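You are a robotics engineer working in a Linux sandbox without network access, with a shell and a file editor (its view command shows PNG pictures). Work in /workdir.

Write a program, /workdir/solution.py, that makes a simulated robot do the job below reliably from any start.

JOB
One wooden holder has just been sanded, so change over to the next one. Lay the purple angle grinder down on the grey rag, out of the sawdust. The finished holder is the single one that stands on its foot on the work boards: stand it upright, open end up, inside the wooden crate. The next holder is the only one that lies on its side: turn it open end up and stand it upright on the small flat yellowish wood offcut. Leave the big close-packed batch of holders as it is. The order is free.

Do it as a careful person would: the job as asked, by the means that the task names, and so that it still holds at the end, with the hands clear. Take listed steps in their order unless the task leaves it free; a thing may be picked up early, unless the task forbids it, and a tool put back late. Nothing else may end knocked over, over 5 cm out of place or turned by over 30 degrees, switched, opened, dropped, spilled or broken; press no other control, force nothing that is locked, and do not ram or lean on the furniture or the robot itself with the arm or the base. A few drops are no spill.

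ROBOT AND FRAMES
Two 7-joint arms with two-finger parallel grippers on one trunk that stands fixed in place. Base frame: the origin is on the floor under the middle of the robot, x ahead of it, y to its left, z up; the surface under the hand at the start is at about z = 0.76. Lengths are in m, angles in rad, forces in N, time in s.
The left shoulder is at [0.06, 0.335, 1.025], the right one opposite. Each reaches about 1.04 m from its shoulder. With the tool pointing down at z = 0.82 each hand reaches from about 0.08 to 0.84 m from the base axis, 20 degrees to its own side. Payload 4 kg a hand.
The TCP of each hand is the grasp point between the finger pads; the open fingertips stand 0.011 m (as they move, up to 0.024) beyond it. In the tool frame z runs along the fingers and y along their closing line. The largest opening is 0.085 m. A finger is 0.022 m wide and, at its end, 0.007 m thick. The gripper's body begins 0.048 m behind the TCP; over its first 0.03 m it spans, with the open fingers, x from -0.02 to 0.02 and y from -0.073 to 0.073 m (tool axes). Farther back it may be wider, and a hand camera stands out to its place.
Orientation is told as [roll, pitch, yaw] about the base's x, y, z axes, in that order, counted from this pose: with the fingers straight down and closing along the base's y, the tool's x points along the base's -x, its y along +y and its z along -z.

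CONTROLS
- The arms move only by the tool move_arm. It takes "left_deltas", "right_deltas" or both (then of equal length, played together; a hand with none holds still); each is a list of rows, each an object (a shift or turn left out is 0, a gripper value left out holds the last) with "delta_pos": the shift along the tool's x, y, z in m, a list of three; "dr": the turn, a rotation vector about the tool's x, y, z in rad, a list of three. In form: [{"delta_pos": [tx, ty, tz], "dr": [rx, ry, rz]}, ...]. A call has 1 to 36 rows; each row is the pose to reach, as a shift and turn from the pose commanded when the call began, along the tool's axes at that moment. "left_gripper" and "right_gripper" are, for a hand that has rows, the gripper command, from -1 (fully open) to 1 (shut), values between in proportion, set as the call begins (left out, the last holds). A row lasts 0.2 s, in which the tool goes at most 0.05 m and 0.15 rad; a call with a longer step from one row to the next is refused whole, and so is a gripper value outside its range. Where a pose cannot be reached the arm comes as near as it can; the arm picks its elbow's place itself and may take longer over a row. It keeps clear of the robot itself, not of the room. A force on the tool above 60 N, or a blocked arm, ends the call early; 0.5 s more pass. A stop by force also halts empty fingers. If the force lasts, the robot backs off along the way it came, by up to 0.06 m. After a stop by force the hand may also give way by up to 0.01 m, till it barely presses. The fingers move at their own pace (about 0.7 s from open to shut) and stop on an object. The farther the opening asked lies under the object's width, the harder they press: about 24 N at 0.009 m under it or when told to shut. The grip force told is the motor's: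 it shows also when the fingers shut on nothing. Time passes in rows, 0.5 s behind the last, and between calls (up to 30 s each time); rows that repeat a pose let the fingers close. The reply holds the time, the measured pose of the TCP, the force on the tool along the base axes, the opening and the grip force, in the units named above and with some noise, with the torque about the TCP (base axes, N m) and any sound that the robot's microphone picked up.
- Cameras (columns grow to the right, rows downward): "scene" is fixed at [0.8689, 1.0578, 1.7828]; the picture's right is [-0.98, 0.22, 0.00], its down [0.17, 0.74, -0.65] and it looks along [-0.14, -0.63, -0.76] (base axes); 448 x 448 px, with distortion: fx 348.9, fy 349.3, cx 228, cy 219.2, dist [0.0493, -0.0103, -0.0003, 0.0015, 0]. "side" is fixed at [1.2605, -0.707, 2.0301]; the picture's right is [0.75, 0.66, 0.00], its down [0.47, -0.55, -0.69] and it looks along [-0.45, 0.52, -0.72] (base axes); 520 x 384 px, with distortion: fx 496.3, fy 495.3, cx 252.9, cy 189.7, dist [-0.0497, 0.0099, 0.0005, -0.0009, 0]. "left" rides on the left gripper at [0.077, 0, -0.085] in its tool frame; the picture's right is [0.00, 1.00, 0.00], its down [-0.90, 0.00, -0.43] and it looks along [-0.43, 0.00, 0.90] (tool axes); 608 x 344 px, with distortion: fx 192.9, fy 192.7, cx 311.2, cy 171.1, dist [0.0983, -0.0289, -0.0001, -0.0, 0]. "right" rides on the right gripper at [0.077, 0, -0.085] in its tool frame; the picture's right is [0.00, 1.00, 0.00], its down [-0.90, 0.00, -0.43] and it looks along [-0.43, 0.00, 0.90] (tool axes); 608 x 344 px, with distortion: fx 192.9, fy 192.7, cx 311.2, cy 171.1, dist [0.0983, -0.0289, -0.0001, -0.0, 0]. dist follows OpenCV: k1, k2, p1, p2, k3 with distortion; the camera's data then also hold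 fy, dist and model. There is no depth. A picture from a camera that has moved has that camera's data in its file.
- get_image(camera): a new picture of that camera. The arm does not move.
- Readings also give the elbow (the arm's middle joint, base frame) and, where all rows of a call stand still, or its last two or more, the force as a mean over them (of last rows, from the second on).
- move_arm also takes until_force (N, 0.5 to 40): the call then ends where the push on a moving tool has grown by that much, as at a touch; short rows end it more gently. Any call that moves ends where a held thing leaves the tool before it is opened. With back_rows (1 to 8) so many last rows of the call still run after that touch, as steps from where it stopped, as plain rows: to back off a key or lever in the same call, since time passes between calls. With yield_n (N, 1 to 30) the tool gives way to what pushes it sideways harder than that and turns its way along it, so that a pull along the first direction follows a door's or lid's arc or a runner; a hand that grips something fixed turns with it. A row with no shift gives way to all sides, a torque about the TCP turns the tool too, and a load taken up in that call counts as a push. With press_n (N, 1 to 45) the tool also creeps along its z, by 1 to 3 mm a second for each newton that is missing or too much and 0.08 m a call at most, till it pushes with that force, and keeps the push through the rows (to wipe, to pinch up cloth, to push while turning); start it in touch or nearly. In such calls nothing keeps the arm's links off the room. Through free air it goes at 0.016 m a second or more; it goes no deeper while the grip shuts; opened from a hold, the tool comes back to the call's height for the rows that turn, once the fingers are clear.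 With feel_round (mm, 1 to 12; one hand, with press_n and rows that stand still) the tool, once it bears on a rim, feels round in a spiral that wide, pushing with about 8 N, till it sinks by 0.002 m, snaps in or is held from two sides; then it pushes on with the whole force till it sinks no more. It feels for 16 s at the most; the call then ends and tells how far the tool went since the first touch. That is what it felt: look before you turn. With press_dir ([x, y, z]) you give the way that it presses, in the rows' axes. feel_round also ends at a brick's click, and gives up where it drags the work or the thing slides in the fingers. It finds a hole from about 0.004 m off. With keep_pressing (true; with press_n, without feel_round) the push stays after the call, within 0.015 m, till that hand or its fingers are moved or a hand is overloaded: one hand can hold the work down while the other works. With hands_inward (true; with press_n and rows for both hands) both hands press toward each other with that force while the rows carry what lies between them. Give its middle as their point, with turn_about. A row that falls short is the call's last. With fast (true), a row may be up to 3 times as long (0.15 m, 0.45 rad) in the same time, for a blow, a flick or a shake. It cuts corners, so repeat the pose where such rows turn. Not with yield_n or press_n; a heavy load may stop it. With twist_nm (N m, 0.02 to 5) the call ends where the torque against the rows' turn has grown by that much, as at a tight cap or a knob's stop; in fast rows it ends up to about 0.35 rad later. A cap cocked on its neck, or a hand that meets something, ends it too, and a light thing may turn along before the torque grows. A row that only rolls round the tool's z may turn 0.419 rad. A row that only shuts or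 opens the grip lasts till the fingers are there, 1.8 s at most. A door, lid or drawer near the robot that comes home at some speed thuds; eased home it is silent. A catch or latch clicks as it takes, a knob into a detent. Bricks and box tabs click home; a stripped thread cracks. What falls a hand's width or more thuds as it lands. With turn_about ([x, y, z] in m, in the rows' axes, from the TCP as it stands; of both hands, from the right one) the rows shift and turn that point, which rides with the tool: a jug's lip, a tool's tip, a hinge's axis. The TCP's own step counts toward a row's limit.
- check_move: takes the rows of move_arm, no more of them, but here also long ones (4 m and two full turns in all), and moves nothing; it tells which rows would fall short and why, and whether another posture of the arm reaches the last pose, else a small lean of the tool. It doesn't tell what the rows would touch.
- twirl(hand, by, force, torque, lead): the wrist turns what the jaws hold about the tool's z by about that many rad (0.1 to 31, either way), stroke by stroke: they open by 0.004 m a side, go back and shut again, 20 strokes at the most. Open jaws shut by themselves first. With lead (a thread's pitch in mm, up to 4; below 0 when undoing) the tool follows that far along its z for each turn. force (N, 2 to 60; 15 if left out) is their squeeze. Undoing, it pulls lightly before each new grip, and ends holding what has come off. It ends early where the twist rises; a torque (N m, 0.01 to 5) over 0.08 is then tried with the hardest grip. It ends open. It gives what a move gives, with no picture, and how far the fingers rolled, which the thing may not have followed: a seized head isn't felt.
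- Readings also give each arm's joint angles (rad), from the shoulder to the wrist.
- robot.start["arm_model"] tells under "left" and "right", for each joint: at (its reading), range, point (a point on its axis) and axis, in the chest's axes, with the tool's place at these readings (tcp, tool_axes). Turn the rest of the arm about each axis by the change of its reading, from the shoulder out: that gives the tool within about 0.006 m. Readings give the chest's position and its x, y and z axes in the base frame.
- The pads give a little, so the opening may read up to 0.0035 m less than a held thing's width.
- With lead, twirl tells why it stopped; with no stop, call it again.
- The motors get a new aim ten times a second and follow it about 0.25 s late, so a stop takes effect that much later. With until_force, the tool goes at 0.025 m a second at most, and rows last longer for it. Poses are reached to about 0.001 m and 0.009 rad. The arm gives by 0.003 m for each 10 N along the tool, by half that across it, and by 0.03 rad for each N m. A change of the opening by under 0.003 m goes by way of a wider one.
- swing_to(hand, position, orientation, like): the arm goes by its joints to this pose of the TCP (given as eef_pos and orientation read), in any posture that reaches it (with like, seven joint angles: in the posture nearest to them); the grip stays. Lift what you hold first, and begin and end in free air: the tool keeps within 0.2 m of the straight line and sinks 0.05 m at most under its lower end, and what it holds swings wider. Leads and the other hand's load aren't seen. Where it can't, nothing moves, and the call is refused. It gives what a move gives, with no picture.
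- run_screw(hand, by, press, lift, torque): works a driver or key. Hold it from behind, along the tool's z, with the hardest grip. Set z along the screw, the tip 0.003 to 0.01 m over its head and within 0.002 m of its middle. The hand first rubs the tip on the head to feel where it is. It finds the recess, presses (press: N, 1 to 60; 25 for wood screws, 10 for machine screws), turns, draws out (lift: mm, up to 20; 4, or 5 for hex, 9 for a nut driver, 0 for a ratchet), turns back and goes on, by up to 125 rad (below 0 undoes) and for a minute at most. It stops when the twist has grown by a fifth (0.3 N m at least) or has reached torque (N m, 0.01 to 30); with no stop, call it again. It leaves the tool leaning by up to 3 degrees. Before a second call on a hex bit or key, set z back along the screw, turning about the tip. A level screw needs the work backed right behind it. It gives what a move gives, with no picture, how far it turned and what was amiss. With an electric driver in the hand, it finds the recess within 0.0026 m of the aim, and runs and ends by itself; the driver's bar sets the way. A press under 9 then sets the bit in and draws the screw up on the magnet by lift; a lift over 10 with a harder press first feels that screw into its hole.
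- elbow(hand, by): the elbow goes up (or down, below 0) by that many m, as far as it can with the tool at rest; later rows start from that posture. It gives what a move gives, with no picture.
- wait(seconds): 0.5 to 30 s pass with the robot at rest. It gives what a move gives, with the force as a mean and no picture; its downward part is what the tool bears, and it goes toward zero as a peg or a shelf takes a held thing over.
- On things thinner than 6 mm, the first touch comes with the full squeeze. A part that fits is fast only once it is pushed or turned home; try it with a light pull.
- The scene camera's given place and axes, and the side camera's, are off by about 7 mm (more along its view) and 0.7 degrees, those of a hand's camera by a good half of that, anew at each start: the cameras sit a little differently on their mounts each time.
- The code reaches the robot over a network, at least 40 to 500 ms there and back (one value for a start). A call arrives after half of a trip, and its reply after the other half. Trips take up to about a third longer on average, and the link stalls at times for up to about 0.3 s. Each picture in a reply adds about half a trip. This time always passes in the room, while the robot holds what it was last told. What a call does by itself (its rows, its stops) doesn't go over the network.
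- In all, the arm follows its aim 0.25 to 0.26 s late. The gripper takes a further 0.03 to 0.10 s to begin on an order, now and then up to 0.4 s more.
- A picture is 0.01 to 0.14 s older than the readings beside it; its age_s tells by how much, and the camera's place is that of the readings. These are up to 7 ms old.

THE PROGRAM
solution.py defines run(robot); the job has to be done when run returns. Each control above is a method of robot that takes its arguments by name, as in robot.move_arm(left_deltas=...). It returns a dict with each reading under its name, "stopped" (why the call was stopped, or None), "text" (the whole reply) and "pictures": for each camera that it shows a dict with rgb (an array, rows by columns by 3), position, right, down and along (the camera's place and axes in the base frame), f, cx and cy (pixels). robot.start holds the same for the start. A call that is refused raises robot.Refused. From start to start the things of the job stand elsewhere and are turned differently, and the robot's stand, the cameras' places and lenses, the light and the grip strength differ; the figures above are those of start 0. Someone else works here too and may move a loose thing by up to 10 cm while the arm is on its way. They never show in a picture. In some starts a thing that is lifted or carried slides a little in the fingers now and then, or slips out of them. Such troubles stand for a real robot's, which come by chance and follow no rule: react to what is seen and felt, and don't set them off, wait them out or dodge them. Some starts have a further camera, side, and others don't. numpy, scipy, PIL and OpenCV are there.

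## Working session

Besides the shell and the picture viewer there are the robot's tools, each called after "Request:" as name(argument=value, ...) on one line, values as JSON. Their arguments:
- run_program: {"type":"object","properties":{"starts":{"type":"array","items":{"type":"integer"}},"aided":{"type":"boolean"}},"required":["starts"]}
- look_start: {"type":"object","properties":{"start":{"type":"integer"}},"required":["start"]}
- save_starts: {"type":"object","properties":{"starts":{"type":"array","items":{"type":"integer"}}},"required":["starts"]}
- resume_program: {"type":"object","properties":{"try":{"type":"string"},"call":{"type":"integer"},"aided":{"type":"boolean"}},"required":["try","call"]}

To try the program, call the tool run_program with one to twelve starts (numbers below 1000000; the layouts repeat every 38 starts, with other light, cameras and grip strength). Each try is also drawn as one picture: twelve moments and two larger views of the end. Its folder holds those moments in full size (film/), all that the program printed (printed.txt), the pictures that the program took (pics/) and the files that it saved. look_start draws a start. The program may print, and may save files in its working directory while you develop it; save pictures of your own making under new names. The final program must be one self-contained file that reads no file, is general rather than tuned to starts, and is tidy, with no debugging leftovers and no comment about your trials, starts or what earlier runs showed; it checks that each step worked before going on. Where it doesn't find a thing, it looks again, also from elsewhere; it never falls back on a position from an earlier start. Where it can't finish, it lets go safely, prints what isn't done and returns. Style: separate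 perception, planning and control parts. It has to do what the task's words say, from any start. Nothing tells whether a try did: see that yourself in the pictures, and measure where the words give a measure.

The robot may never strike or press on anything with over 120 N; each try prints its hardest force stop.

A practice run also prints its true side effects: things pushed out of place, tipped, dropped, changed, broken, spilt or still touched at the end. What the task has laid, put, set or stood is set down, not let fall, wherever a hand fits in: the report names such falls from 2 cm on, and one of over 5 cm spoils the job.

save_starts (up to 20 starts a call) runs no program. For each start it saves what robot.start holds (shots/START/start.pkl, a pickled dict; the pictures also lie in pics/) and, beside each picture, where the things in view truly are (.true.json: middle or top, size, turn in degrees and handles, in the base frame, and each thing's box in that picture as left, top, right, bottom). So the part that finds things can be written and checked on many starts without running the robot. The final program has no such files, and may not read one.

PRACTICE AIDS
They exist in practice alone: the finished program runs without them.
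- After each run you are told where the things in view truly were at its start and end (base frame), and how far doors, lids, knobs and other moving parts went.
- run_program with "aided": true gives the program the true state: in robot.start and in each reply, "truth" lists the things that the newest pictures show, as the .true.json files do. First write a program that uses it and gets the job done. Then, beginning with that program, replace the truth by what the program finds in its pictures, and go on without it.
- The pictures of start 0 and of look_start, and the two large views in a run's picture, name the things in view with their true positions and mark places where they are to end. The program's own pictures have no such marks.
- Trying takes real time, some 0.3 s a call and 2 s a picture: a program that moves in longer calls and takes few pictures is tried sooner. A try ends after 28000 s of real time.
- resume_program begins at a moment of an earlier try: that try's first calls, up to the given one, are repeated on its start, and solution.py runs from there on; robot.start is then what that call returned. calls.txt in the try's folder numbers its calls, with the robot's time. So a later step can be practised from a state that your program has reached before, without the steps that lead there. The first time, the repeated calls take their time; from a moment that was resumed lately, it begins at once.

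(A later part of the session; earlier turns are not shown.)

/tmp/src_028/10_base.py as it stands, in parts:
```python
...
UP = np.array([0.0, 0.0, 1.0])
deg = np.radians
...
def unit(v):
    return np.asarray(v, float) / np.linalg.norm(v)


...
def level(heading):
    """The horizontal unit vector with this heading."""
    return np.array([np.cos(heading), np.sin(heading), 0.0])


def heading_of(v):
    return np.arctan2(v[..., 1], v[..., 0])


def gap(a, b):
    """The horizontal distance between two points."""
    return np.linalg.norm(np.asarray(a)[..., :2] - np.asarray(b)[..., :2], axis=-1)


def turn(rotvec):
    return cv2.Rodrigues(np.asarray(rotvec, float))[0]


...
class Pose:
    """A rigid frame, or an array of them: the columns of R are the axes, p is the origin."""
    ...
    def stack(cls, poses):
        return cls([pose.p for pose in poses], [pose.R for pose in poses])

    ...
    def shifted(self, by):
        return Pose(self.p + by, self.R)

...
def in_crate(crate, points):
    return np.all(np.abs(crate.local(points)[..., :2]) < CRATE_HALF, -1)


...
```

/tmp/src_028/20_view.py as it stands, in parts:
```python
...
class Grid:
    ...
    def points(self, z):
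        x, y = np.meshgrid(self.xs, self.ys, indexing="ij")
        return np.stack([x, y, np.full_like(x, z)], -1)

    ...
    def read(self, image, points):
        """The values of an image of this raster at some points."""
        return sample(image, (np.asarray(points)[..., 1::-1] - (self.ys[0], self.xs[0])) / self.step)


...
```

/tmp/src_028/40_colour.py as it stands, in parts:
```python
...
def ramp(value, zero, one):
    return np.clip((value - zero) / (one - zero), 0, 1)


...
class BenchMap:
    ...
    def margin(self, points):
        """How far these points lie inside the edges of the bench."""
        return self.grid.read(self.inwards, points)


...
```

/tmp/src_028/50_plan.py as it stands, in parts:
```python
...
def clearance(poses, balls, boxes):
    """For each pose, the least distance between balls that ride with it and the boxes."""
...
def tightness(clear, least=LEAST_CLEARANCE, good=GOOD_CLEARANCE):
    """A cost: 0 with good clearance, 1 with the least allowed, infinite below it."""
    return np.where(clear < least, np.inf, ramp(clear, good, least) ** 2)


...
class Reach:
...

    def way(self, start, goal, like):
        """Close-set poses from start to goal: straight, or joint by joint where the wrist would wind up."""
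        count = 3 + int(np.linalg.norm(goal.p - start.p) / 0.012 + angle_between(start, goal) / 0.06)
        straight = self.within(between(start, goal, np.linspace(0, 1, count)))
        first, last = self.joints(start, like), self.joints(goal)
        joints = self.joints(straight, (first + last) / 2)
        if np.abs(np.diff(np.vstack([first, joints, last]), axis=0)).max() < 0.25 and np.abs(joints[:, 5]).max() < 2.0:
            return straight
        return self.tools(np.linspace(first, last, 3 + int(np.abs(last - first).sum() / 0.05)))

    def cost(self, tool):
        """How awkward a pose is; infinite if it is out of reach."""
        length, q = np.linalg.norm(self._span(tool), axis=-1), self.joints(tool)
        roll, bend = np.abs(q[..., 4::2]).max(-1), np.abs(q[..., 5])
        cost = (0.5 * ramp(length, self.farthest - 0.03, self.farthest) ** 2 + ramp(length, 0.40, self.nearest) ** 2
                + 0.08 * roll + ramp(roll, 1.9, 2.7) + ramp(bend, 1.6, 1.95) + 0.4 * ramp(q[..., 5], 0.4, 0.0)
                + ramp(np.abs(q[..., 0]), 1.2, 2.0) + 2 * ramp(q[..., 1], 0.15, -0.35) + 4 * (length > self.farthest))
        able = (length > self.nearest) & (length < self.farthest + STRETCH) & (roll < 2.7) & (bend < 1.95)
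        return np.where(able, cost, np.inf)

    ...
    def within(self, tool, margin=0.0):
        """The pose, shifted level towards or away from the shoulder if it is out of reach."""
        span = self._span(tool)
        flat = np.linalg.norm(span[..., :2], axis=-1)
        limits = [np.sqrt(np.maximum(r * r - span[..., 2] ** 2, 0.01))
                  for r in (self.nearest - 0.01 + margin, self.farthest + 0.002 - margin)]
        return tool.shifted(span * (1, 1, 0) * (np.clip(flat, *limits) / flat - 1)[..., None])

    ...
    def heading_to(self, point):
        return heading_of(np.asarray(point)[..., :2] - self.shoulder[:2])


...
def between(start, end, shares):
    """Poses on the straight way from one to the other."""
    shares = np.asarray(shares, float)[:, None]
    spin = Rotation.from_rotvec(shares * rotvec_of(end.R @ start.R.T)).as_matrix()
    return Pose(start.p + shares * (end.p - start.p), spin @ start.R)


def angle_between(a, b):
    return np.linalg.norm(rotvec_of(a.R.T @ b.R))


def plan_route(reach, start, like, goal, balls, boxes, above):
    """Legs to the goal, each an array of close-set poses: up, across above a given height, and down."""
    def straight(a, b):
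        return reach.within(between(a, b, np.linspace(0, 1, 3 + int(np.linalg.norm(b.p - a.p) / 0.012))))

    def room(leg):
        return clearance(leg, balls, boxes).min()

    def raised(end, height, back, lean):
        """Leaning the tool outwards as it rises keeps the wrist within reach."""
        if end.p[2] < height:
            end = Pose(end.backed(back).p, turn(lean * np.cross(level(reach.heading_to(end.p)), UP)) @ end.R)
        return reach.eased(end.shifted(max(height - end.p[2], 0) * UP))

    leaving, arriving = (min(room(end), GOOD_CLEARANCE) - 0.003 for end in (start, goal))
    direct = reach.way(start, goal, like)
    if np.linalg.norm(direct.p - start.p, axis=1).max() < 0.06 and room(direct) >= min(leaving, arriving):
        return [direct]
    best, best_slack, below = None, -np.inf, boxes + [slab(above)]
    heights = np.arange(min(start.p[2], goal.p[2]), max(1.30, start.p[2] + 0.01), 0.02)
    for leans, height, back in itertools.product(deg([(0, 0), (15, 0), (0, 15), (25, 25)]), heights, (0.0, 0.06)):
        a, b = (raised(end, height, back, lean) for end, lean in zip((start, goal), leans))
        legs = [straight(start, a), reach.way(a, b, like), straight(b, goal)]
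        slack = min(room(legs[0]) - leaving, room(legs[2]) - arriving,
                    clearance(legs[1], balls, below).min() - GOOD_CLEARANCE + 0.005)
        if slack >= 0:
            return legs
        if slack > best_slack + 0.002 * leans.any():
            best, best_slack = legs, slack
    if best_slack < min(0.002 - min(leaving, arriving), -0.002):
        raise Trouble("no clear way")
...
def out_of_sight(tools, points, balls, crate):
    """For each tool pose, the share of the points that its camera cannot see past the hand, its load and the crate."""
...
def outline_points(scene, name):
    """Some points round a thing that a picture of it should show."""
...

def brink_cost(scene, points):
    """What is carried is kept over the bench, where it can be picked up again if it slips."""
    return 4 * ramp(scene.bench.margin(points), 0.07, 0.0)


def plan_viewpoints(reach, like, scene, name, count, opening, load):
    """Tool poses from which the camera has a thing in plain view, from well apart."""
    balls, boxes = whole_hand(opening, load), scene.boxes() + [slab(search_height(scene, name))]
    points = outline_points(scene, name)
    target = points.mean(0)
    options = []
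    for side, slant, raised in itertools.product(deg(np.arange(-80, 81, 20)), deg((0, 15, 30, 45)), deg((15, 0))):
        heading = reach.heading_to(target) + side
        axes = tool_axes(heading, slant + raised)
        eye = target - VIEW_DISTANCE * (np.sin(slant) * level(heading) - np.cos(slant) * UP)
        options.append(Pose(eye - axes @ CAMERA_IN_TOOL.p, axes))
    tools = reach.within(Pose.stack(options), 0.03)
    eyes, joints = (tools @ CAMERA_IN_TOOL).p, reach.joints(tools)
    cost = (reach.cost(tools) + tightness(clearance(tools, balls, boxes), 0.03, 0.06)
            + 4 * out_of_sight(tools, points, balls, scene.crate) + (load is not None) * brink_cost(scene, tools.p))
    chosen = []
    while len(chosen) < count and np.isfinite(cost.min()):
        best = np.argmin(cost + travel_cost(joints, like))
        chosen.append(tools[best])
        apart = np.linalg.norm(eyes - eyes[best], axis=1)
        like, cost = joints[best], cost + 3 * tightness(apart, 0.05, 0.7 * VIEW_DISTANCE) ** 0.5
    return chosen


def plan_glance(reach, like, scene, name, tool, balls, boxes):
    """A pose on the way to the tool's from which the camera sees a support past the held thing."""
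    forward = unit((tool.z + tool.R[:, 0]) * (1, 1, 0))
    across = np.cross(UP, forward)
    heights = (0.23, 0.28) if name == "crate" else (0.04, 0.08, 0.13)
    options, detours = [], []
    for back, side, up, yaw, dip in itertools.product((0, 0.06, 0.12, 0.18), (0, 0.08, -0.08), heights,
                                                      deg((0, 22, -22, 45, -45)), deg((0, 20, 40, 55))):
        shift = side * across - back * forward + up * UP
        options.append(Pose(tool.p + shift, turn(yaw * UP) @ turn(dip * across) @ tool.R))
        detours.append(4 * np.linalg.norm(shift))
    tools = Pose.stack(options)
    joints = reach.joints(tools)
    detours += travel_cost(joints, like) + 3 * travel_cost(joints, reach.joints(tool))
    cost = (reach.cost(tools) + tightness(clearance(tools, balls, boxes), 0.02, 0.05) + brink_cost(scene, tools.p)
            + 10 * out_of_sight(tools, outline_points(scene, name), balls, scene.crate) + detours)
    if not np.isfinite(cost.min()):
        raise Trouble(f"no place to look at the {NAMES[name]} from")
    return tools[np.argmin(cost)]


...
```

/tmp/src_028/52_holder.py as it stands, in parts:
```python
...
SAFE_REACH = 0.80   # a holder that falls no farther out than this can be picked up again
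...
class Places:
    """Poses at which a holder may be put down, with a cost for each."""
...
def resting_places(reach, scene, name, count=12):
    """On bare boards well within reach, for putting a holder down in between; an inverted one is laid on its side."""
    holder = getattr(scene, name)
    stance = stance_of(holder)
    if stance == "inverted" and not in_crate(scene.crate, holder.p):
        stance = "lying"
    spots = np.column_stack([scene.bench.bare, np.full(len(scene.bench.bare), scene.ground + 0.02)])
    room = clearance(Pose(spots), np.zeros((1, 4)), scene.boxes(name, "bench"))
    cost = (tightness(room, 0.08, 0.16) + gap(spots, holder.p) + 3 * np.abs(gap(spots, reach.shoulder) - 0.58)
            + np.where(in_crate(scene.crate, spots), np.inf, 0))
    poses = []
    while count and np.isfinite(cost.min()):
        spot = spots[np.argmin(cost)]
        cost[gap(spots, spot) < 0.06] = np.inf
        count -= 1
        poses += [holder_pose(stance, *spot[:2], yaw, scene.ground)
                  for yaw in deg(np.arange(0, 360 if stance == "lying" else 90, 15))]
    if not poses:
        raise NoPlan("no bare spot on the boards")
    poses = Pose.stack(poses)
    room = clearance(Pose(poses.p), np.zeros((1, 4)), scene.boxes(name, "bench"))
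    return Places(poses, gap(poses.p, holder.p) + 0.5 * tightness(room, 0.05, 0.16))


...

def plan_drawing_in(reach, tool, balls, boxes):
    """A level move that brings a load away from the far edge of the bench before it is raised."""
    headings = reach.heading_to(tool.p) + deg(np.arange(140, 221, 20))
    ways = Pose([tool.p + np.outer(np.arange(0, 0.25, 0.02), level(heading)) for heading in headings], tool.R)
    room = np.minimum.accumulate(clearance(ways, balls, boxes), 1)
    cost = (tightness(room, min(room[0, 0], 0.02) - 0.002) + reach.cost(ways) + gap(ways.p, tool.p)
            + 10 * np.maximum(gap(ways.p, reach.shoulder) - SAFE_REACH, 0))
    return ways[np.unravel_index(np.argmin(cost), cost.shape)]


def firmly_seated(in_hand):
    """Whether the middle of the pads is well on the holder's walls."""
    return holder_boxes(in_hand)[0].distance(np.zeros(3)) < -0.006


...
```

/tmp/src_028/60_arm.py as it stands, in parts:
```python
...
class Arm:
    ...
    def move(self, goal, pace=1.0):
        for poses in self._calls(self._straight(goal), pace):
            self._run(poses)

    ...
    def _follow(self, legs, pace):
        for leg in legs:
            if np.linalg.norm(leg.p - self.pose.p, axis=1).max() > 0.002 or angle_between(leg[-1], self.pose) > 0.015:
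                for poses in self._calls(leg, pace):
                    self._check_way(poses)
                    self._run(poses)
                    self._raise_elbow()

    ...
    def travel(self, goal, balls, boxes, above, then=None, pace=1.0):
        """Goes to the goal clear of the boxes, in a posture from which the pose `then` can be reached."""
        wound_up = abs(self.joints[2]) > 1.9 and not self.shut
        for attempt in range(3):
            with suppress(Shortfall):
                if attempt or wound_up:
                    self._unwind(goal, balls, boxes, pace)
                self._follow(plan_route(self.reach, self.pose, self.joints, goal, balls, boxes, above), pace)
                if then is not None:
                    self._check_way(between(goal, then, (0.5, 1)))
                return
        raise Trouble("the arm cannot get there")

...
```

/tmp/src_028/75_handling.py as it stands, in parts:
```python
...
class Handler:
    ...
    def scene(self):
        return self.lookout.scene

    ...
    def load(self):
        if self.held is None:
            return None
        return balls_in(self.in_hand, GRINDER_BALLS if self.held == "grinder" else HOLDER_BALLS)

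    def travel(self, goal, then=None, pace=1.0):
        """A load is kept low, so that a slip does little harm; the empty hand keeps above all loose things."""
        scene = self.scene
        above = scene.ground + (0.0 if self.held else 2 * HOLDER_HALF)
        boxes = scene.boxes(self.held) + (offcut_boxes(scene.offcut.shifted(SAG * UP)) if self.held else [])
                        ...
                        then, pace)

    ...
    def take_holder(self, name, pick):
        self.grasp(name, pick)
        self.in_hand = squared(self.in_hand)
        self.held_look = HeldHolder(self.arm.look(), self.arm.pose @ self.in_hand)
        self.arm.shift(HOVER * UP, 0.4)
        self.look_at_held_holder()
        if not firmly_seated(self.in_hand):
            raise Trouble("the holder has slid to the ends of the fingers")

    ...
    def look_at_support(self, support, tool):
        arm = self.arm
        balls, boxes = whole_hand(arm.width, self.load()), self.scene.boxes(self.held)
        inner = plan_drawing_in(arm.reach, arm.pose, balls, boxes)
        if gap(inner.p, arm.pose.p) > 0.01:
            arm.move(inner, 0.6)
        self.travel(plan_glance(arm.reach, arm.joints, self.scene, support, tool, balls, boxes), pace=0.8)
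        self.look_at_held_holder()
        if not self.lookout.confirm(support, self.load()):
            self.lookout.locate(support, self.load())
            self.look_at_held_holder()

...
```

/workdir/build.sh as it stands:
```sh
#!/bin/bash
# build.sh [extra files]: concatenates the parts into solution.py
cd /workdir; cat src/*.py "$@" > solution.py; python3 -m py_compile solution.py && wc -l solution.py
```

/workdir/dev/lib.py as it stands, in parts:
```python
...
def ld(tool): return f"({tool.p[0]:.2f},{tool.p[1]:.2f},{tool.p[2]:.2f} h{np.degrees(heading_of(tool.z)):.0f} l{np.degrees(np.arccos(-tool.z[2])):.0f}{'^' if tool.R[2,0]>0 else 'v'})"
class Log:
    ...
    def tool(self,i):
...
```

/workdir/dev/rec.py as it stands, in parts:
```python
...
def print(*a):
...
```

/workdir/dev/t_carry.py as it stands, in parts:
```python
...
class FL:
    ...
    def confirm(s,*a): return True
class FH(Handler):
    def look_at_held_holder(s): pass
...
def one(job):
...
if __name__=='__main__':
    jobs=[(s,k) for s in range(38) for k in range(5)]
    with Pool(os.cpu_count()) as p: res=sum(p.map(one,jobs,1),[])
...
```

```bash
cd /workdir && python3 - <<'E'
import re
p='src/50_plan.py'; s=open(p).read()
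old=s[s.index('    def way(self, start, goal, like):'):s.index('    def cost(self, tool):')]
new='''    def way(self, start, goal, like, loaded):
        """Close-set poses from start to goal: straight, or joint by joint where the wrist would wind up."""
        count = 3 + int(np.linalg.norm(goal.p - start.p) / 0.012 + angle_between(start, goal) / 0.06)
        straight = self.within(between(start, goal, np.linspace(0, 1, count)))
        first, last = self.joints(start, like), self.joints(goal)
        joints = self.joints(straight, (first + last) / 2)
        if np.abs(np.diff(np.vstack([first, joints, last]), axis=0)).max() < 0.25 and np.abs(joints[:, 5]).max() < 2.0:
            return straight
        joints = np.linspace(first, last, 3 + int(np.abs(last - first).sum() / 0.05))
        return self.tools(self._without_swing(joints) if loaded else joints)

    def _without_swing(self, joints):
        """Rows of joint angles, with shoulder and elbow keeping the TCP on a straight line as the wrist turns."""
        steady, tools = joints.copy(), self.tools(joints)
        line = np.linspace(tools.p[0], tools.p[-1], len(joints))
        for _ in range(12):
            steady[1:-1, :4] = self.joints(self.within(tools.shifted(0.3 * (line - tools.p)), 0.01))[1:-1, :4]
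            tools = self.tools(steady)
        return steady if np.abs(np.diff(steady, axis=0)).max() < 0.25 else joints

'''
s=s.replace(old,new)
s=s.replace('def plan_route(reach, start, like, goal, balls, boxes, above):','def plan_route(reach, start, like, goal, balls, boxes, above, loaded):')
s=s.replace('direct = reach.way(start, goal, like)','direct = reach.way(start, goal, like, loaded)')
s=s.replace('reach.way(a, b, like), straight','reach.way(a, b, like, loaded), straight')
old=s[s.index('def brink_cost'):s.index('def plan_viewpoints')]
new='''def brink_cost(scene, points):
    """What is carried is kept well inside the bench's edges, the more so the farther it would bounce if it slipped."""
    return 4 * ramp(scene.bench.margin(points), 0.20 + 0.4 * (points[..., 2] - scene.ground), 0.0) ** 2


'''
s=s.replace(old,new)
open(p,'w').write(s)
p='src/52_holder.py'; s=open(p).read()
s=s.replace('''            + np.where(in_crate(scene.crate, spots), np.inf, 0))''','''            + brink_cost(scene, spots) + np.where(in_crate(scene.crate, spots), np.inf, 0))''')
s=s.replace('''    return Places(poses, gap(poses.p, holder.p) + 0.5 * tightness(room, 0.05, 0.16))''','''    return Places(poses, gap(poses.p, holder.p) + 0.5 * tightness(room, 0.05, 0.16) + brink_cost(scene, poses.p))''')
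open(p,'w').write(s)
p='src/60_arm.py'; s=open(p).read()
s=s.replace('''                self._follow(plan_route(self.reach, self.pose, self.joints, goal, balls, boxes, above), pace)''','''                self._follow(plan_route(self.reach, self.pose, self.joints, goal, balls, boxes, above, self.shut), pace)''')
open(p,'w').write(s)
E
awk 'length>120{print FILENAME": "FNR}' src/*.py; grep -n "plan_route\|\.way(" src/*.py
sed -i 's/for s in range(38) for k/for s in range(28) for k/' dev/t_carry.py
export OMP_NUM_THREADS=1 OPENBLAS_NUM_THREADS=1; time timeout 578 python3 dev/t_carry.py /workdir/src /tmp/c1.pkl
```

```text
src/50_plan.py:266:def plan_route(reach, start, like, goal, balls, boxes, above, loaded):
src/50_plan.py:281:    direct = reach.way(start, goal, like, loaded)
src/50_plan.py:288:        legs = [straight(start, a), reach.way(a, b, like, loaded), straight(b, goal)]
src/60_arm.py:164:                self._follow(plan_route(self.reach, self.pose, self.joints, goal, balls, boxes, above, self.shut), pace)
finished: carries 34 slides 0 fails 0 rows 49 risk 0.0017 top 1.080 minmargin 0.212 off 0 jumps>0.3 1 >0.6 0
next: carries 56 slides 2 fails 0 rows 40 risk 0.0268 top 0.901 minmargin 0.169 off 2 jumps>0.3 0 >0.6 0
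fallen next: carries 64 slides 1 fails 0 rows 64 risk 0.0486 top 0.934 minmargin 0.099 off 5 jumps>0.3 1 >0.6 0
fallen finished: carries 43 slides 0 fails 0 rows 52 risk 0.0257 top 1.030 minmargin 0.155 off 3 jumps>0.3 0 >0.6 0
[]
real	7m17.797s
user	13m8.494s
sys	0m58.337s
```

```bash
cd /workdir && python3 - <<'E'
import pickle,numpy as np
a=pickle.load(open('/tmp/c0.pkl','rb')); b=pickle.load(open('/tmp/c1.pkl','rb'))
for lab,R in(('old',a),('new',b)):
    print(lab)
    for r in R:
        if r[1]==1 and r[3] and (lab=='new' or r[2]=='rest') and r[0]<14: print(r[0],r[2],r[3],f'{r[4]:.3f} top {r[5]:.2f} m {r[6]:.2f} j {r[7]:.2f}',r[9].round(2))
print()
for r in b:
    if r[3] and r[6]<0.04: print(r[0],r[1],r[2],r[3],f'{r[4]:.3f} top {r[5]:.2f} m {r[6]:.2f} j {r[7]:.2f}',r[9].round(2))
E
```

```text
old
0 rest 28 0.001 top 0.94 m 0.20 j 0.05 [0.51 0.84 0.81]
1 rest 9 0.000 top 0.84 m 0.25 j 0.08 [0.57 0.74 0.81]
2 rest 8 0.000 top 0.84 m 0.25 j 0.06 [0.6  0.74 0.81]
3 rest 29 0.019 top 0.90 m 0.07 j 0.05 [0.38 0.9  0.81]
4 rest 16 0.000 top 0.84 m 0.27 j 0.05 [0.65 0.6  0.81]
5 rest 20 0.000 top 0.84 m 0.14 j 0.13 [0.44 0.87 0.81]
6 rest 10 0.000 top 0.84 m 0.25 j 0.05 [0.6  0.71 0.81]
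7 rest 11 0.000 top 0.84 m 0.20 j 0.04 [0.51 0.84 0.81]
8 rest 11 0.000 top 0.84 m 0.20 j 0.05 [0.51 0.84 0.81]
9 rest 9 0.000 top 0.84 m 0.25 j 0.08 [0.57 0.74 0.81]
10 rest 16 0.000 top 0.84 m 0.24 j 0.13 [0.54 0.8  0.81]
11 rest 9 0.000 top 0.84 m 0.25 j 0.08 [0.57 0.74 0.81]
12 rest 9 0.000 top 0.84 m 0.25 j 0.08 [0.57 0.74 0.81]
13 rest 18 0.008 top 0.84 m 0.07 j 0.04 [0.38 0.9  0.81]
new
0 rest 28 0.000 top 0.94 m 0.24 j 0.05 [0.54 0.8  0.81]
0 place 90 0.013 top 0.94 m 0.11 j 0.09 [0.51 0.43 0.86]
1 rest 8 0.000 top 0.84 m 0.25 j 0.05 [0.6  0.74 0.81]
1 place 90 0.021 top 0.94 m 0.10 j 0.06 [0.45 0.49 0.86]
2 rest 8 0.000 top 0.84 m 0.25 j 0.06 [0.6  0.74 0.81]
2 place 46 0.009 top 0.96 m 0.10 j 0.10 [0.4  0.78 0.86]
3 rest 45 0.012 top 1.04 m 0.17 j 0.15 [0.48 0.58 0.81]
3 place 51 0.006 top 0.95 m 0.16 j 0.10 [0.5  0.76 0.86]
4 rest 16 0.000 top 0.84 m 0.27 j 0.05 [0.65 0.6  0.81]
4 place 46 0.020 top 0.94 m 0.09 j 0.10 [0.45 0.66 0.86]
5 rest 20 0.000 top 0.84 m 0.14 j 0.13 [0.44 0.87 0.81]
5 place 66 0.501 top 0.94 m -0.13 j 0.07 [0.38 0.64 0.86]
6 rest 10 0.000 top 0.84 m 0.25 j 0.05 [0.6  0.71 0.81]
6 place 57 0.003 top 0.94 m 0.16 j 0.12 [0.47 0.55 0.86]
7 rest 8 0.000 top 0.84 m 0.25 j 0.05 [0.6  0.74 0.81]
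7 place 66 0.389 top 0.94 m -0.11 j 0.07 [0.36 0.49 0.86]
8 rest 11 0.000 top 0.84 m 0.24 j 0.06 [0.54 0.77 0.81]
8 place 63 0.000 top 0.94 m 0.24 j 0.12 [0.57 0.42 0.86]
9 rest 8 0.000 top 0.84 m 0.25 j 0.06 [0.6  0.74 0.81]
9 place 90 0.009 top 0.94 m 0.12 j 0.06 [0.48 0.43 0.86]
10 rest 16 0.000 top 0.84 m 0.24 j 0.13 [0.54 0.8  0.81]
10 place 84 0.120 top 0.94 m 0.03 j 0.06 [0.39 0.44 0.86]
11 rest 8 0.000 top 0.84 m 0.25 j 0.06 [0.6  0.74 0.81]
11 place 56 0.090 top 0.94 m 0.03 j 0.15 [0.34 0.44 0.86]
12 rest 8 0.000 top 0.84 m 0.25 j 0.05 [0.6  0.74 0.81]
12 place 84 0.013 top 0.94 m 0.13 j 0.06 [0.43 0.35 0.86]
13 rest 11 0.000 top 0.84 m 0.25 j 0.05 [0.64 0.68 0.81]
13 place 52 0.006 top 0.94 m 0.14 j 0.13 [0.44 0.71 0.86]

3 2 place 81 0.180 top 0.96 m 0.00 j 0.08 [0.5  0.76 0.86]
4 3 place 56 0.052 top 0.95 m 0.04 j 0.54 [0.45 0.66 0.86]
5 1 place 66 0.501 top 0.94 m -0.13 j 0.07 [0.38 0.64 0.86]
5 2 place 69 0.075 top 0.94 m 0.04 j 0.06 [0.38 0.64 0.86]
5 3 place 76 0.426 top 0.94 m -0.13 j 0.07 [0.38 0.64 0.86]
7 1 place 66 0.389 top 0.94 m -0.11 j 0.07 [0.36 0.49 0.86]
7 2 place 79 0.128 top 0.94 m 0.02 j 0.06 [0.36 0.49 0.86]
9 4 place 78 0.281 top 1.13 m -0.15 j 0.11 [0.91 0.48 0.85]
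10 1 place 84 0.120 top 0.94 m 0.03 j 0.06 [0.39 0.44 0.86]
10 2 place 45 0.227 top 0.94 m 0.03 j 0.09 [0.39 0.44 0.86]
10 3 place 47 0.272 top 0.96 m -0.01 j 0.14 [0.39 0.44 0.86]
11 1 place 56 0.090 top 0.94 m 0.03 j 0.15 [0.34 0.44 0.86]
11 2 place 83 0.067 top 0.96 m 0.03 j 0.05 [0.34 0.44 0.86]
11 3 place 95 0.053 top 0.94 m 0.03 j 0.06 [0.34 0.44 0.86]
15 1 place 91 0.127 top 0.96 m 0.02 j 0.06 [0.36 0.37 0.86]
15 2 place 60 0.322 top 0.94 m -0.07 j 0.10 [0.36 0.37 0.86]
18 3 place 131 0.321 top 0.94 m -0.14 j 0.07 [0.42 0.52 0.86]
22 4 place 85 0.390 top 1.13 m -0.11 j 0.06 [0.93 0.56 0.85]
24 4 place 79 0.058 top 1.13 m 0.01 j 0.06 [0.91 0.59 0.85]
```

```bash
cd /workdir && python3 - <<'E'
p='src/50_plan.py'; s=open(p).read()
old=s[s.index('    forward = unit((tool.z + tool.R[:, 0])'):s.index('    tools = Pose.stack(options)\n    joints = reach.joints(tools)\n    detours')]
new='''    heading = heading_of(tool.z + tool.R[:, 0])
    heights = (0.23, 0.28) if name == "crate" else (0.04, 0.08, 0.13)
    options, detours = [], []
    for back, side, up, yaw, dip in itertools.product((0, 0.06, 0.12, 0.18), (0, 0.08, -0.08), heights,
                                                      deg(np.arange(-88, 89, 22)), deg((0, 20, 40, 55))):
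        forward, across = level(heading + yaw), level(heading + yaw + np.pi / 2)
        shift = side * across - back * forward + up * UP
        options.append(Pose(tool.p + shift, turn(dip * across) @ turn(yaw * UP) @ tool.R))
        detours.append(4 * np.linalg.norm(shift))
'''
s=s.replace(old,new)
old=s[s.index('def brink_cost'):s.index('def plan_viewpoints')]
new='''def brink_cost(scene, points):
    """What is carried is kept well inside the bench's edges, the more so the farther it would bounce if it slipped."""
    margin = scene.bench.margin(points)
    return 4 * ramp(margin, 0.20 + 0.4 * (points[..., 2] - scene.ground), 0.0) ** 2 + 6 * ramp(margin, 0.04, 0.0)


'''
s=s.replace(old,new)
open(p,'w').write(s)
E
cat > dev/t_c1.py <<'E'
import sys
jobs=[tuple(map(int,a.split(','))) for a in sys.argv[1:]]
sys.argv=['x','/workdir/src']
exec(open('/workdir/dev/t_carry.py').read().split("if __name__")[0])
_g=plan_glance; _r=plan_route
def plan_glance(reach,like,scene,name,tool,balls,boxes):
    t=_g(reach,like,scene,name,tool,balls,boxes); print('   glance',ld(t),'for',ld(tool),'hidden',out_of_sight(Pose.stack([t]),outline_points(scene,name),balls,scene.crate),'m',scene.bench.margin(t.p).round(2)); return t
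def plan_route(reach,start,like,goal,*a):
    legs=_r(reach,start,like,goal,*a); P=np.vstack([l.p for l in legs]); print('   route',ld(start),ld(goal),'min x',P[P[:,0].argmin()].round(2),'top',P[:,2].max().round(2)); return legs
for j in jobs:
    for r in one(j): print(r[0],r[1],r[2],r[3],f'{r[4]:.3f} top {r[5]:.2f} m {r[6]:.2f} j {r[7]:.2f}',r[9].round(2))
E
python3 dev/t_c1.py 5,1 7,1 9,4 22,4 10,3 18,3 15,2 3,2
```

```text
   route (0.64,0.82,0.84 h102 l13^) (0.44,0.87,0.84 h150 l13^) min x [0.44 0.87 0.84] top 0.84
   glance (0.39,0.74,0.93 h-48 l60v) for (0.38,0.64,0.89 h-26 l80v) hidden [0.625] m 0.07
   route (0.42,0.88,0.85 h-30 l7^) (0.39,0.74,0.93 h-48 l60v) min x [0.39 0.74 0.93] top 0.93
   route (0.39,0.74,0.93 h-48 l60v) (0.38,0.64,0.92 h-26 l80v) min x [0.32 0.67 0.94] top 0.96
5 1 rest 20 0.000 top 0.84 m 0.14 j 0.13 [0.44 0.87 0.81]
5 1 place 69 0.110 top 0.93 m 0.02 j 0.11 [0.38 0.64 0.86]
   route (0.64,0.80,0.85 h110 l33^) (0.62,0.72,0.85 h120 l33^) min x [0.62 0.72 0.85] top 0.85
   glance (0.44,0.48,0.93 h-96 l40v) for (0.36,0.49,0.89 h-52 l80v) hidden [0.625] m 0.12
   route (0.59,0.77,0.85 h-60 l7^) (0.44,0.48,0.93 h-96 l40v) min x [0.44 0.48 0.95] top 0.95
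   route (0.44,0.48,0.93 h-96 l40v) (0.36,0.49,0.92 h-52 l80v) min x [0.36 0.49 0.96] top 0.96
7 1 rest 8 0.000 top 0.84 m 0.25 j 0.05 [0.6  0.74 0.81]
7 1 place 76 0.042 top 0.94 m 0.06 j 0.08 [0.36 0.49 0.86]
   glance (0.74,0.53,1.18 h-16 l40^) for (0.91,0.48,0.90 h28 l40^) hidden [0.125] m 0.39
   route (0.13,0.17,0.85 h59 l47v) (0.74,0.53,1.18 h-16 l40^) min x [0.13 0.17 0.85] top 1.18
   route (0.74,0.53,1.18 h-16 l40^) (0.91,0.48,0.93 h28 l40^) min x [0.74 0.53 1.18] top 1.18
9 4 place 79 0.279 top 1.13 m -0.15 j 0.11 [0.91 0.48 0.85]
   glance (0.77,0.45,1.18 h10 l40^) for (0.93,0.56,0.90 h32 l40^) hidden [0.125] m 0.39
   route (0.25,0.24,0.85 h90 l47v) (0.77,0.45,1.18 h10 l40^) min x [0.25 0.24 0.85] top 1.18
   route (0.77,0.45,1.18 h10 l40^) (0.93,0.56,0.93 h32 l40^) min x [0.77 0.45 1.18] top 1.18
22 4 place 72 0.286 top 1.13 m -0.11 j 0.11 [0.93 0.56 0.85]
   route (0.57,0.76,0.84 h0 l23^) (0.49,0.81,0.84 h-30 l23^) min x [0.47 0.83 0.9 ] top 0.9
   glance (0.46,0.49,0.93 h-54 l40v) for (0.39,0.44,0.89 h-54 l80v) hidden [0.625] m 0.13
   route (0.53,0.79,0.85 h150 l7^) (0.46,0.49,0.93 h-54 l40v) min x [0.46 0.49 1.07] top 1.07
   route (0.46,0.49,0.93 h-54 l40v) (0.39,0.44,0.92 h-54 l80v) min x [0.36 0.49 0.94] top 0.98
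10 3 rest 24 0.000 top 0.90 m 0.18 j 0.08 [0.51 0.8  0.81]
10 3 place 61 0.073 top 1.06 m 0.05 j 0.11 [0.39 0.44 0.86]
   glance (0.50,0.46,0.93 h93 l60v) for (0.41,0.52,0.89 h93 l80v) hidden [0.625] m 0.17
   route (0.20,0.78,0.85 h175 l7^) (0.50,0.46,0.93 h93 l60v) min x [0.2  0.78 0.95] top 0.95
   route (0.50,0.46,0.93 h93 l60v) (0.41,0.52,0.92 h93 l80v) min x [0.42 0.52 0.96] top 0.96
18 3 place 108 0.373 top 0.95 m -0.14 j 0.07 [0.42 0.52 0.86]
   glance (0.44,0.37,0.93 h-94 l40v) for (0.36,0.37,0.89 h-72 l80v) hidden [0.625] m 0.12
   route (0.26,0.80,0.85 h172 l7^) (0.44,0.37,0.93 h-94 l40v) min x [0.26 0.8  0.85] top 0.93
   route (0.44,0.37,0.93 h-94 l40v) (0.36,0.37,0.92 h-72 l80v) min x [0.34 0.43 0.94] top 0.98
15 2 place 71 0.267 top 0.96 m -0.07 j 0.09 [0.36 0.37 0.86]
   glance (0.50,0.84,0.93 h2 l40v) for (0.50,0.76,0.89 h-20 l80v) hidden [0.625] m 0.17
   route (0.39,0.61,0.85 h43 l7^) (0.50,0.84,0.93 h2 l40v) min x [0.38 0.6  0.91] top 0.93
   route (0.50,0.84,0.93 h2 l40v) (0.50,0.76,0.92 h-28 l80v) min x [0.45 0.79 0.94] top 0.98
3 2 place 71 0.024 top 0.96 m 0.10 j 0.08 [0.5  0.76 0.86]
```

```bash
cd /workdir && python3 - <<'E'
p='src/52_holder.py'; s=open(p).read()
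old=s[s.index('def plan_drawing_in'):s.index('def firmly_seated')]
new='''def plan_drawing_in(reach, scene, tool, goal, balls, boxes):
    """A level move that brings a load away from the edges of the bench before it is raised towards the goal."""
    headings = reach.heading_to(tool.p) + deg(np.arange(0, 360, 20))
    ways = Pose([tool.p + np.outer(np.arange(0, 0.25, 0.02), level(heading)) for heading in headings], tool.R)
    room = np.minimum.accumulate(clearance(ways, balls, boxes), 1)
    brink = np.maximum(brink_cost(scene, ways.p + (goal.p - tool.p) * UP), brink_cost(scene, goal.p))
    cost = (tightness(room, min(room[0, 0], 0.02) - 0.002) + np.maximum(reach.cost(ways), reach.cost(tool).clip(max=9))
            + brink + 3 * gap(ways.p, tool.p) + 12 * np.maximum(gap(ways.p, reach.shoulder) - SAFE_REACH, 0))
    return ways[np.unravel_index(np.argmin(cost), cost.shape)]


'''
s=s.replace(old,new)
open(p,'w').write(s)
p='src/75_handling.py'; s=open(p).read()
old=s[s.index('        inner = plan_drawing_in'):s.index('        self.look_at_held_holder()\n        if not self.lookout.confirm(support')]
new='''        glance = plan_glance(arm.reach, arm.joints, self.scene, support, tool, balls, boxes)
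        inner = plan_drawing_in(arm.reach, self.scene, arm.pose, glance, balls, boxes)
        if gap(inner.p, arm.pose.p) > 0.01:
            arm.move(inner, 0.6)
        self.travel(glance, pace=0.8)
'''
s=s.replace(old,new)
open(p,'w').write(s)
E
awk 'length>120{print FILENAME": "FNR}' src/*.py
export OMP_NUM_THREADS=1 OPENBLAS_NUM_THREADS=1; time timeout 578 python3 dev/t_carry.py /workdir/src /tmp/c1.pkl
python3 - <<'E'
import pickle,numpy as np
b=pickle.load(open('/tmp/c1.pkl','rb'))
for r in b:
    if r[3] and (r[4]>0.06 or r[7]>0.3): print(r[0],r[1],r[2],r[3],f'{r[4]:.3f} top {r[5]:.2f} m {r[6]:.2f} j {r[7]:.2f}',r[9].round(2))
E
```

```text
finished: carries 34 slides 0 fails 0 rows 49 risk 0.0017 top 1.084 minmargin 0.212 off 0 jumps>0.3 1 >0.6 1
next: carries 56 slides 2 fails 0 rows 35 risk 0.0103 top 0.900 minmargin 0.183 off 1 jumps>0.3 0 >0.6 0
fallen next: carries 64 slides 1 fails 0 rows 60 risk 0.0165 top 0.933 minmargin 0.115 off 1 jumps>0.3 0 >0.6 0
fallen finished: carries 43 slides 0 fails 0 rows 56 risk 0.0051 top 1.031 minmargin 0.169 off 1 jumps>0.3 1 >0.6 1
[]
5 1 place 69 0.110 top 0.93 m 0.02 j 0.11 [0.38 0.64 0.86]
5 2 place 85 0.108 top 0.95 m 0.03 j 0.09 [0.38 0.64 0.86]
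5 3 place 72 0.099 top 0.93 m 0.02 j 0.11 [0.38 0.64 0.86]
7 2 place 82 0.070 top 0.95 m 0.03 j 0.06 [0.36 0.49 0.86]
10 1 place 85 0.071 top 1.05 m 0.08 j 0.09 [0.39 0.44 0.86]
10 2 place 63 0.064 top 1.04 m 0.06 j 0.08 [0.39 0.44 0.86]
10 3 place 61 0.073 top 1.06 m 0.05 j 0.11 [0.39 0.44 0.86]
11 1 place 40 0.083 top 0.93 m 0.03 j 0.15 [0.34 0.44 0.86]
17 0 place 96 0.001 top 1.14 m 0.14 j 0.62 [0.84 0.66 0.85]
20 4 place 91 0.004 top 1.13 m 0.06 j 0.64 [0.93 0.74 0.85]
real	7m56.167s
user	14m23.948s
sys	0m57.154s
```

```bash
cd /workdir && cat >> dev/t_c1.py <<'E'
E
sed -i 's/^    legs=_r(reach,start,like,goal,\*a);/    t0=time.time(); legs=_r(reach,start,like,goal,*a); print(f"   {time.time()-t0:.1f}s",end="");/' dev/t_c1.py
sed -i 's/^    t=_g(reach,like,scene,name,tool,balls,boxes);/    t0=time.time(); t=_g(reach,like,scene,name,tool,balls,boxes); print(f"   {time.time()-t0:.1f}s",end="");/' dev/t_c1.py
python3 dev/t_c1.py 17,0 20,4 10,1 3,1 0,1
```

```text
   0.2s   glance (0.71,0.61,1.18 h-11 l35^) for (0.84,0.66,0.90 h77 l55^) hidden [0.125] m 0.38
   0.5s   route (0.82,0.16,0.91 h-17 l55^) (0.71,0.61,1.18 h-11 l35^) min x [0.71 0.61 1.18] top 1.18
   4.4s   route (0.71,0.61,1.17 h-11 l35^) (0.84,0.66,0.93 h77 l55^) min x [0.71 0.61 1.17] top 1.17
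17 0 place 96 0.001 top 1.14 m 0.14 j 0.62 [0.84 0.66 0.85]
   0.2s   glance (0.74,0.68,1.17 h43 l55^) for (0.93,0.74,0.89 h43 l55^) hidden [0.25] m 0.37
   0.3s   route (0.49,0.70,0.85 h43 l32v) (0.74,0.68,1.17 h43 l55^) min x [0.47 0.68 0.9 ] top 1.17
   0.1s   route (0.74,0.68,1.17 h43 l55^) (0.93,0.74,0.92 h43 l55^) min x [0.74 0.68 1.17] top 1.17
20 4 place 91 0.004 top 1.13 m 0.06 j 0.64 [0.93 0.74 0.85]
   0.0s   route (0.64,0.82,0.84 h102 l13^) (0.54,0.80,0.84 h135 l13^) min x [0.54 0.8  0.84] top 0.84
   0.4s   glance (0.42,0.54,0.93 h-54 l60v) for (0.39,0.44,0.89 h-54 l80v) hidden [0.625] m 0.1
   0.8s   route (0.52,0.83,0.85 h-45 l7^) (0.42,0.54,0.93 h-54 l60v) min x [0.39 0.58 1.05] top 1.05
   0.1s   route (0.42,0.54,0.93 h-54 l60v) (0.39,0.44,0.92 h-54 l80v) min x [0.39 0.44 0.96] top 0.96
10 1 rest 16 0.000 top 0.84 m 0.24 j 0.13 [0.54 0.8  0.81]
10 1 place 85 0.071 top 1.05 m 0.08 j 0.09 [0.39 0.44 0.86]
   0.3s   route (0.64,0.80,0.85 h106 l23^) (0.48,0.56,0.85 h90 l23^) min x [0.48 0.56 1.05] top 1.05
   0.4s   glance (0.45,0.63,0.93 h34 l25^) for (0.50,0.76,0.89 h78 l80^) hidden [0.] m 0.12
   0.0s   route (0.48,0.61,0.85 h-90 l7v) (0.45,0.63,0.93 h34 l25^) min x [0.45 0.63 0.93] top 0.93
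   0.2s   route (0.45,0.63,0.93 h34 l25^) (0.50,0.76,0.92 h78 l80^) min x [0.45 0.63 0.93] top 0.96
3 1 rest 45 0.012 top 1.04 m 0.17 j 0.15 [0.48 0.58 0.81]
3 1 place 53 0.016 top 0.95 m 0.12 j 0.10 [0.5  0.76 0.86]
   0.1s   route (0.64,0.80,0.84 h106 l23^) (0.55,0.79,0.84 h135 l23^) min x [0.55 0.79 0.94] top 0.94
   0.5s   glance (0.56,0.51,0.93 h-65 l60v) for (0.51,0.43,0.89 h-43 l80v) hidden [0.625] m 0.23
   0.1s   route (0.55,0.80,0.85 h-45 l7^) (0.56,0.51,0.93 h-65 l60v) min x [0.55 0.8  0.85] top 0.93
   0.1s   route (0.56,0.51,0.93 h-65 l60v) (0.51,0.43,0.92 h-51 l80v) min x [0.51 0.43 0.96] top 0.96
0 1 rest 28 0.000 top 0.94 m 0.24 j 0.05 [0.54 0.8  0.81]
0 1 place 70 0.000 top 0.93 m 0.20 j 0.08 [0.51 0.43 0.86]
```

```bash
cd /workdir && sed -i 's/        detours.append(4 \* np.linalg.norm(shift))/        detours.append(4 * np.linalg.norm(shift) + 0.8 * yaw ** 2)/' src/50_plan.py && python3 dev/t_c1.py 17,0 5,1 7,1 11,1 15,1 && ./build.sh dev/rec.py
```

```text
   0.2s   glance (0.84,0.52,1.12 h55 l55^) for (0.84,0.66,0.90 h77 l55^) hidden [0.375] m 0.29
   1.4s   route (0.84,0.16,0.91 h-17 l55^) (0.84,0.52,1.12 h55 l55^) min x [0.84 0.52 1.13] top 1.13
   0.5s   route (0.84,0.52,1.12 h55 l55^) (0.84,0.66,0.93 h77 l55^) min x [0.83 0.61 0.98] top 1.12
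17 0 place 102 0.001 top 1.09 m 0.14 j 0.56 [0.84 0.66 0.85]
   0.0s   route (0.64,0.82,0.84 h102 l13^) (0.44,0.87,0.84 h150 l13^) min x [0.44 0.87 0.84] top 0.84
   0.4s   glance (0.39,0.74,0.93 h-48 l60v) for (0.38,0.64,0.89 h-26 l80v) hidden [0.625] m 0.07
   0.1s   route (0.42,0.88,0.85 h-30 l7^) (0.39,0.74,0.93 h-48 l60v) min x [0.39 0.74 0.93] top 0.93
   0.0s   route (0.39,0.74,0.93 h-48 l60v) (0.38,0.64,0.92 h-26 l80v) min x [0.32 0.67 0.94] top 0.96
5 1 rest 20 0.000 top 0.84 m 0.14 j 0.13 [0.44 0.87 0.81]
5 1 place 69 0.110 top 0.93 m 0.02 j 0.11 [0.38 0.64 0.86]
   0.0s   route (0.64,0.80,0.85 h110 l33^) (0.62,0.72,0.85 h120 l33^) min x [0.62 0.72 0.85] top 0.85
   0.4s   glance (0.44,0.51,0.93 h-74 l40v) for (0.36,0.49,0.89 h-52 l80v) hidden [0.625] m 0.12
   0.0s   route (0.59,0.77,0.85 h-60 l7^) (0.44,0.51,0.93 h-74 l40v) min x [0.44 0.51 0.93] top 0.93
   0.0s   route (0.44,0.51,0.93 h-74 l40v) (0.36,0.49,0.92 h-52 l80v) min x [0.36 0.49 0.96] top 0.96
7 1 rest 8 0.000 top 0.84 m 0.25 j 0.05 [0.6  0.74 0.81]
7 1 place 71 0.041 top 0.94 m 0.06 j 0.08 [0.36 0.49 0.86]
   0.0s   route (0.64,0.80,0.85 h110 l33^) (0.62,0.72,0.85 h120 l33^) min x [0.62 0.72 0.85] top 0.85
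   0.4s   glance (0.43,0.39,0.93 h100 l60v) for (0.34,0.43,0.89 h100 l80v) hidden [0.625] m 0.1
   0.0s   route (0.59,0.77,0.85 h-60 l7^) (0.43,0.39,0.93 h100 l60v) min x [0.43 0.39 0.93] top 0.93
   0.0s   route (0.43,0.39,0.93 h100 l60v) (0.34,0.43,0.92 h100 l80v) min x [0.34 0.44 0.96] top 0.96
11 1 rest 8 0.000 top 0.84 m 0.25 j 0.06 [0.6  0.74 0.81]
11 1 place 40 0.083 top 0.93 m 0.03 j 0.15 [0.34 0.44 0.86]
   0.0s   route (0.64,0.80,0.85 h110 l33^) (0.55,0.78,0.85 h120 l33^) min x [0.55 0.78 0.85] top 0.85
   0.4s   glance (0.42,0.46,0.93 h-72 l60v) for (0.36,0.37,0.89 h-72 l80v) hidden [0.625] m 0.09
   0.0s   route (0.53,0.83,0.85 h-60 l7^) (0.42,0.46,0.93 h-72 l60v) min x [0.42 0.46 0.93] top 0.93
   0.0s   route (0.42,0.46,0.93 h-72 l60v) (0.36,0.37,0.92 h-72 l80v) min x [0.34 0.43 0.94] top 0.96
15 1 rest 9 0.000 top 0.84 m 0.24 j 0.08 [0.54 0.8  0.81]
15 1 place 66 0.055 top 0.93 m 0.04 j 0.08 [0.36 0.37 0.86]
2661 solution.py
```

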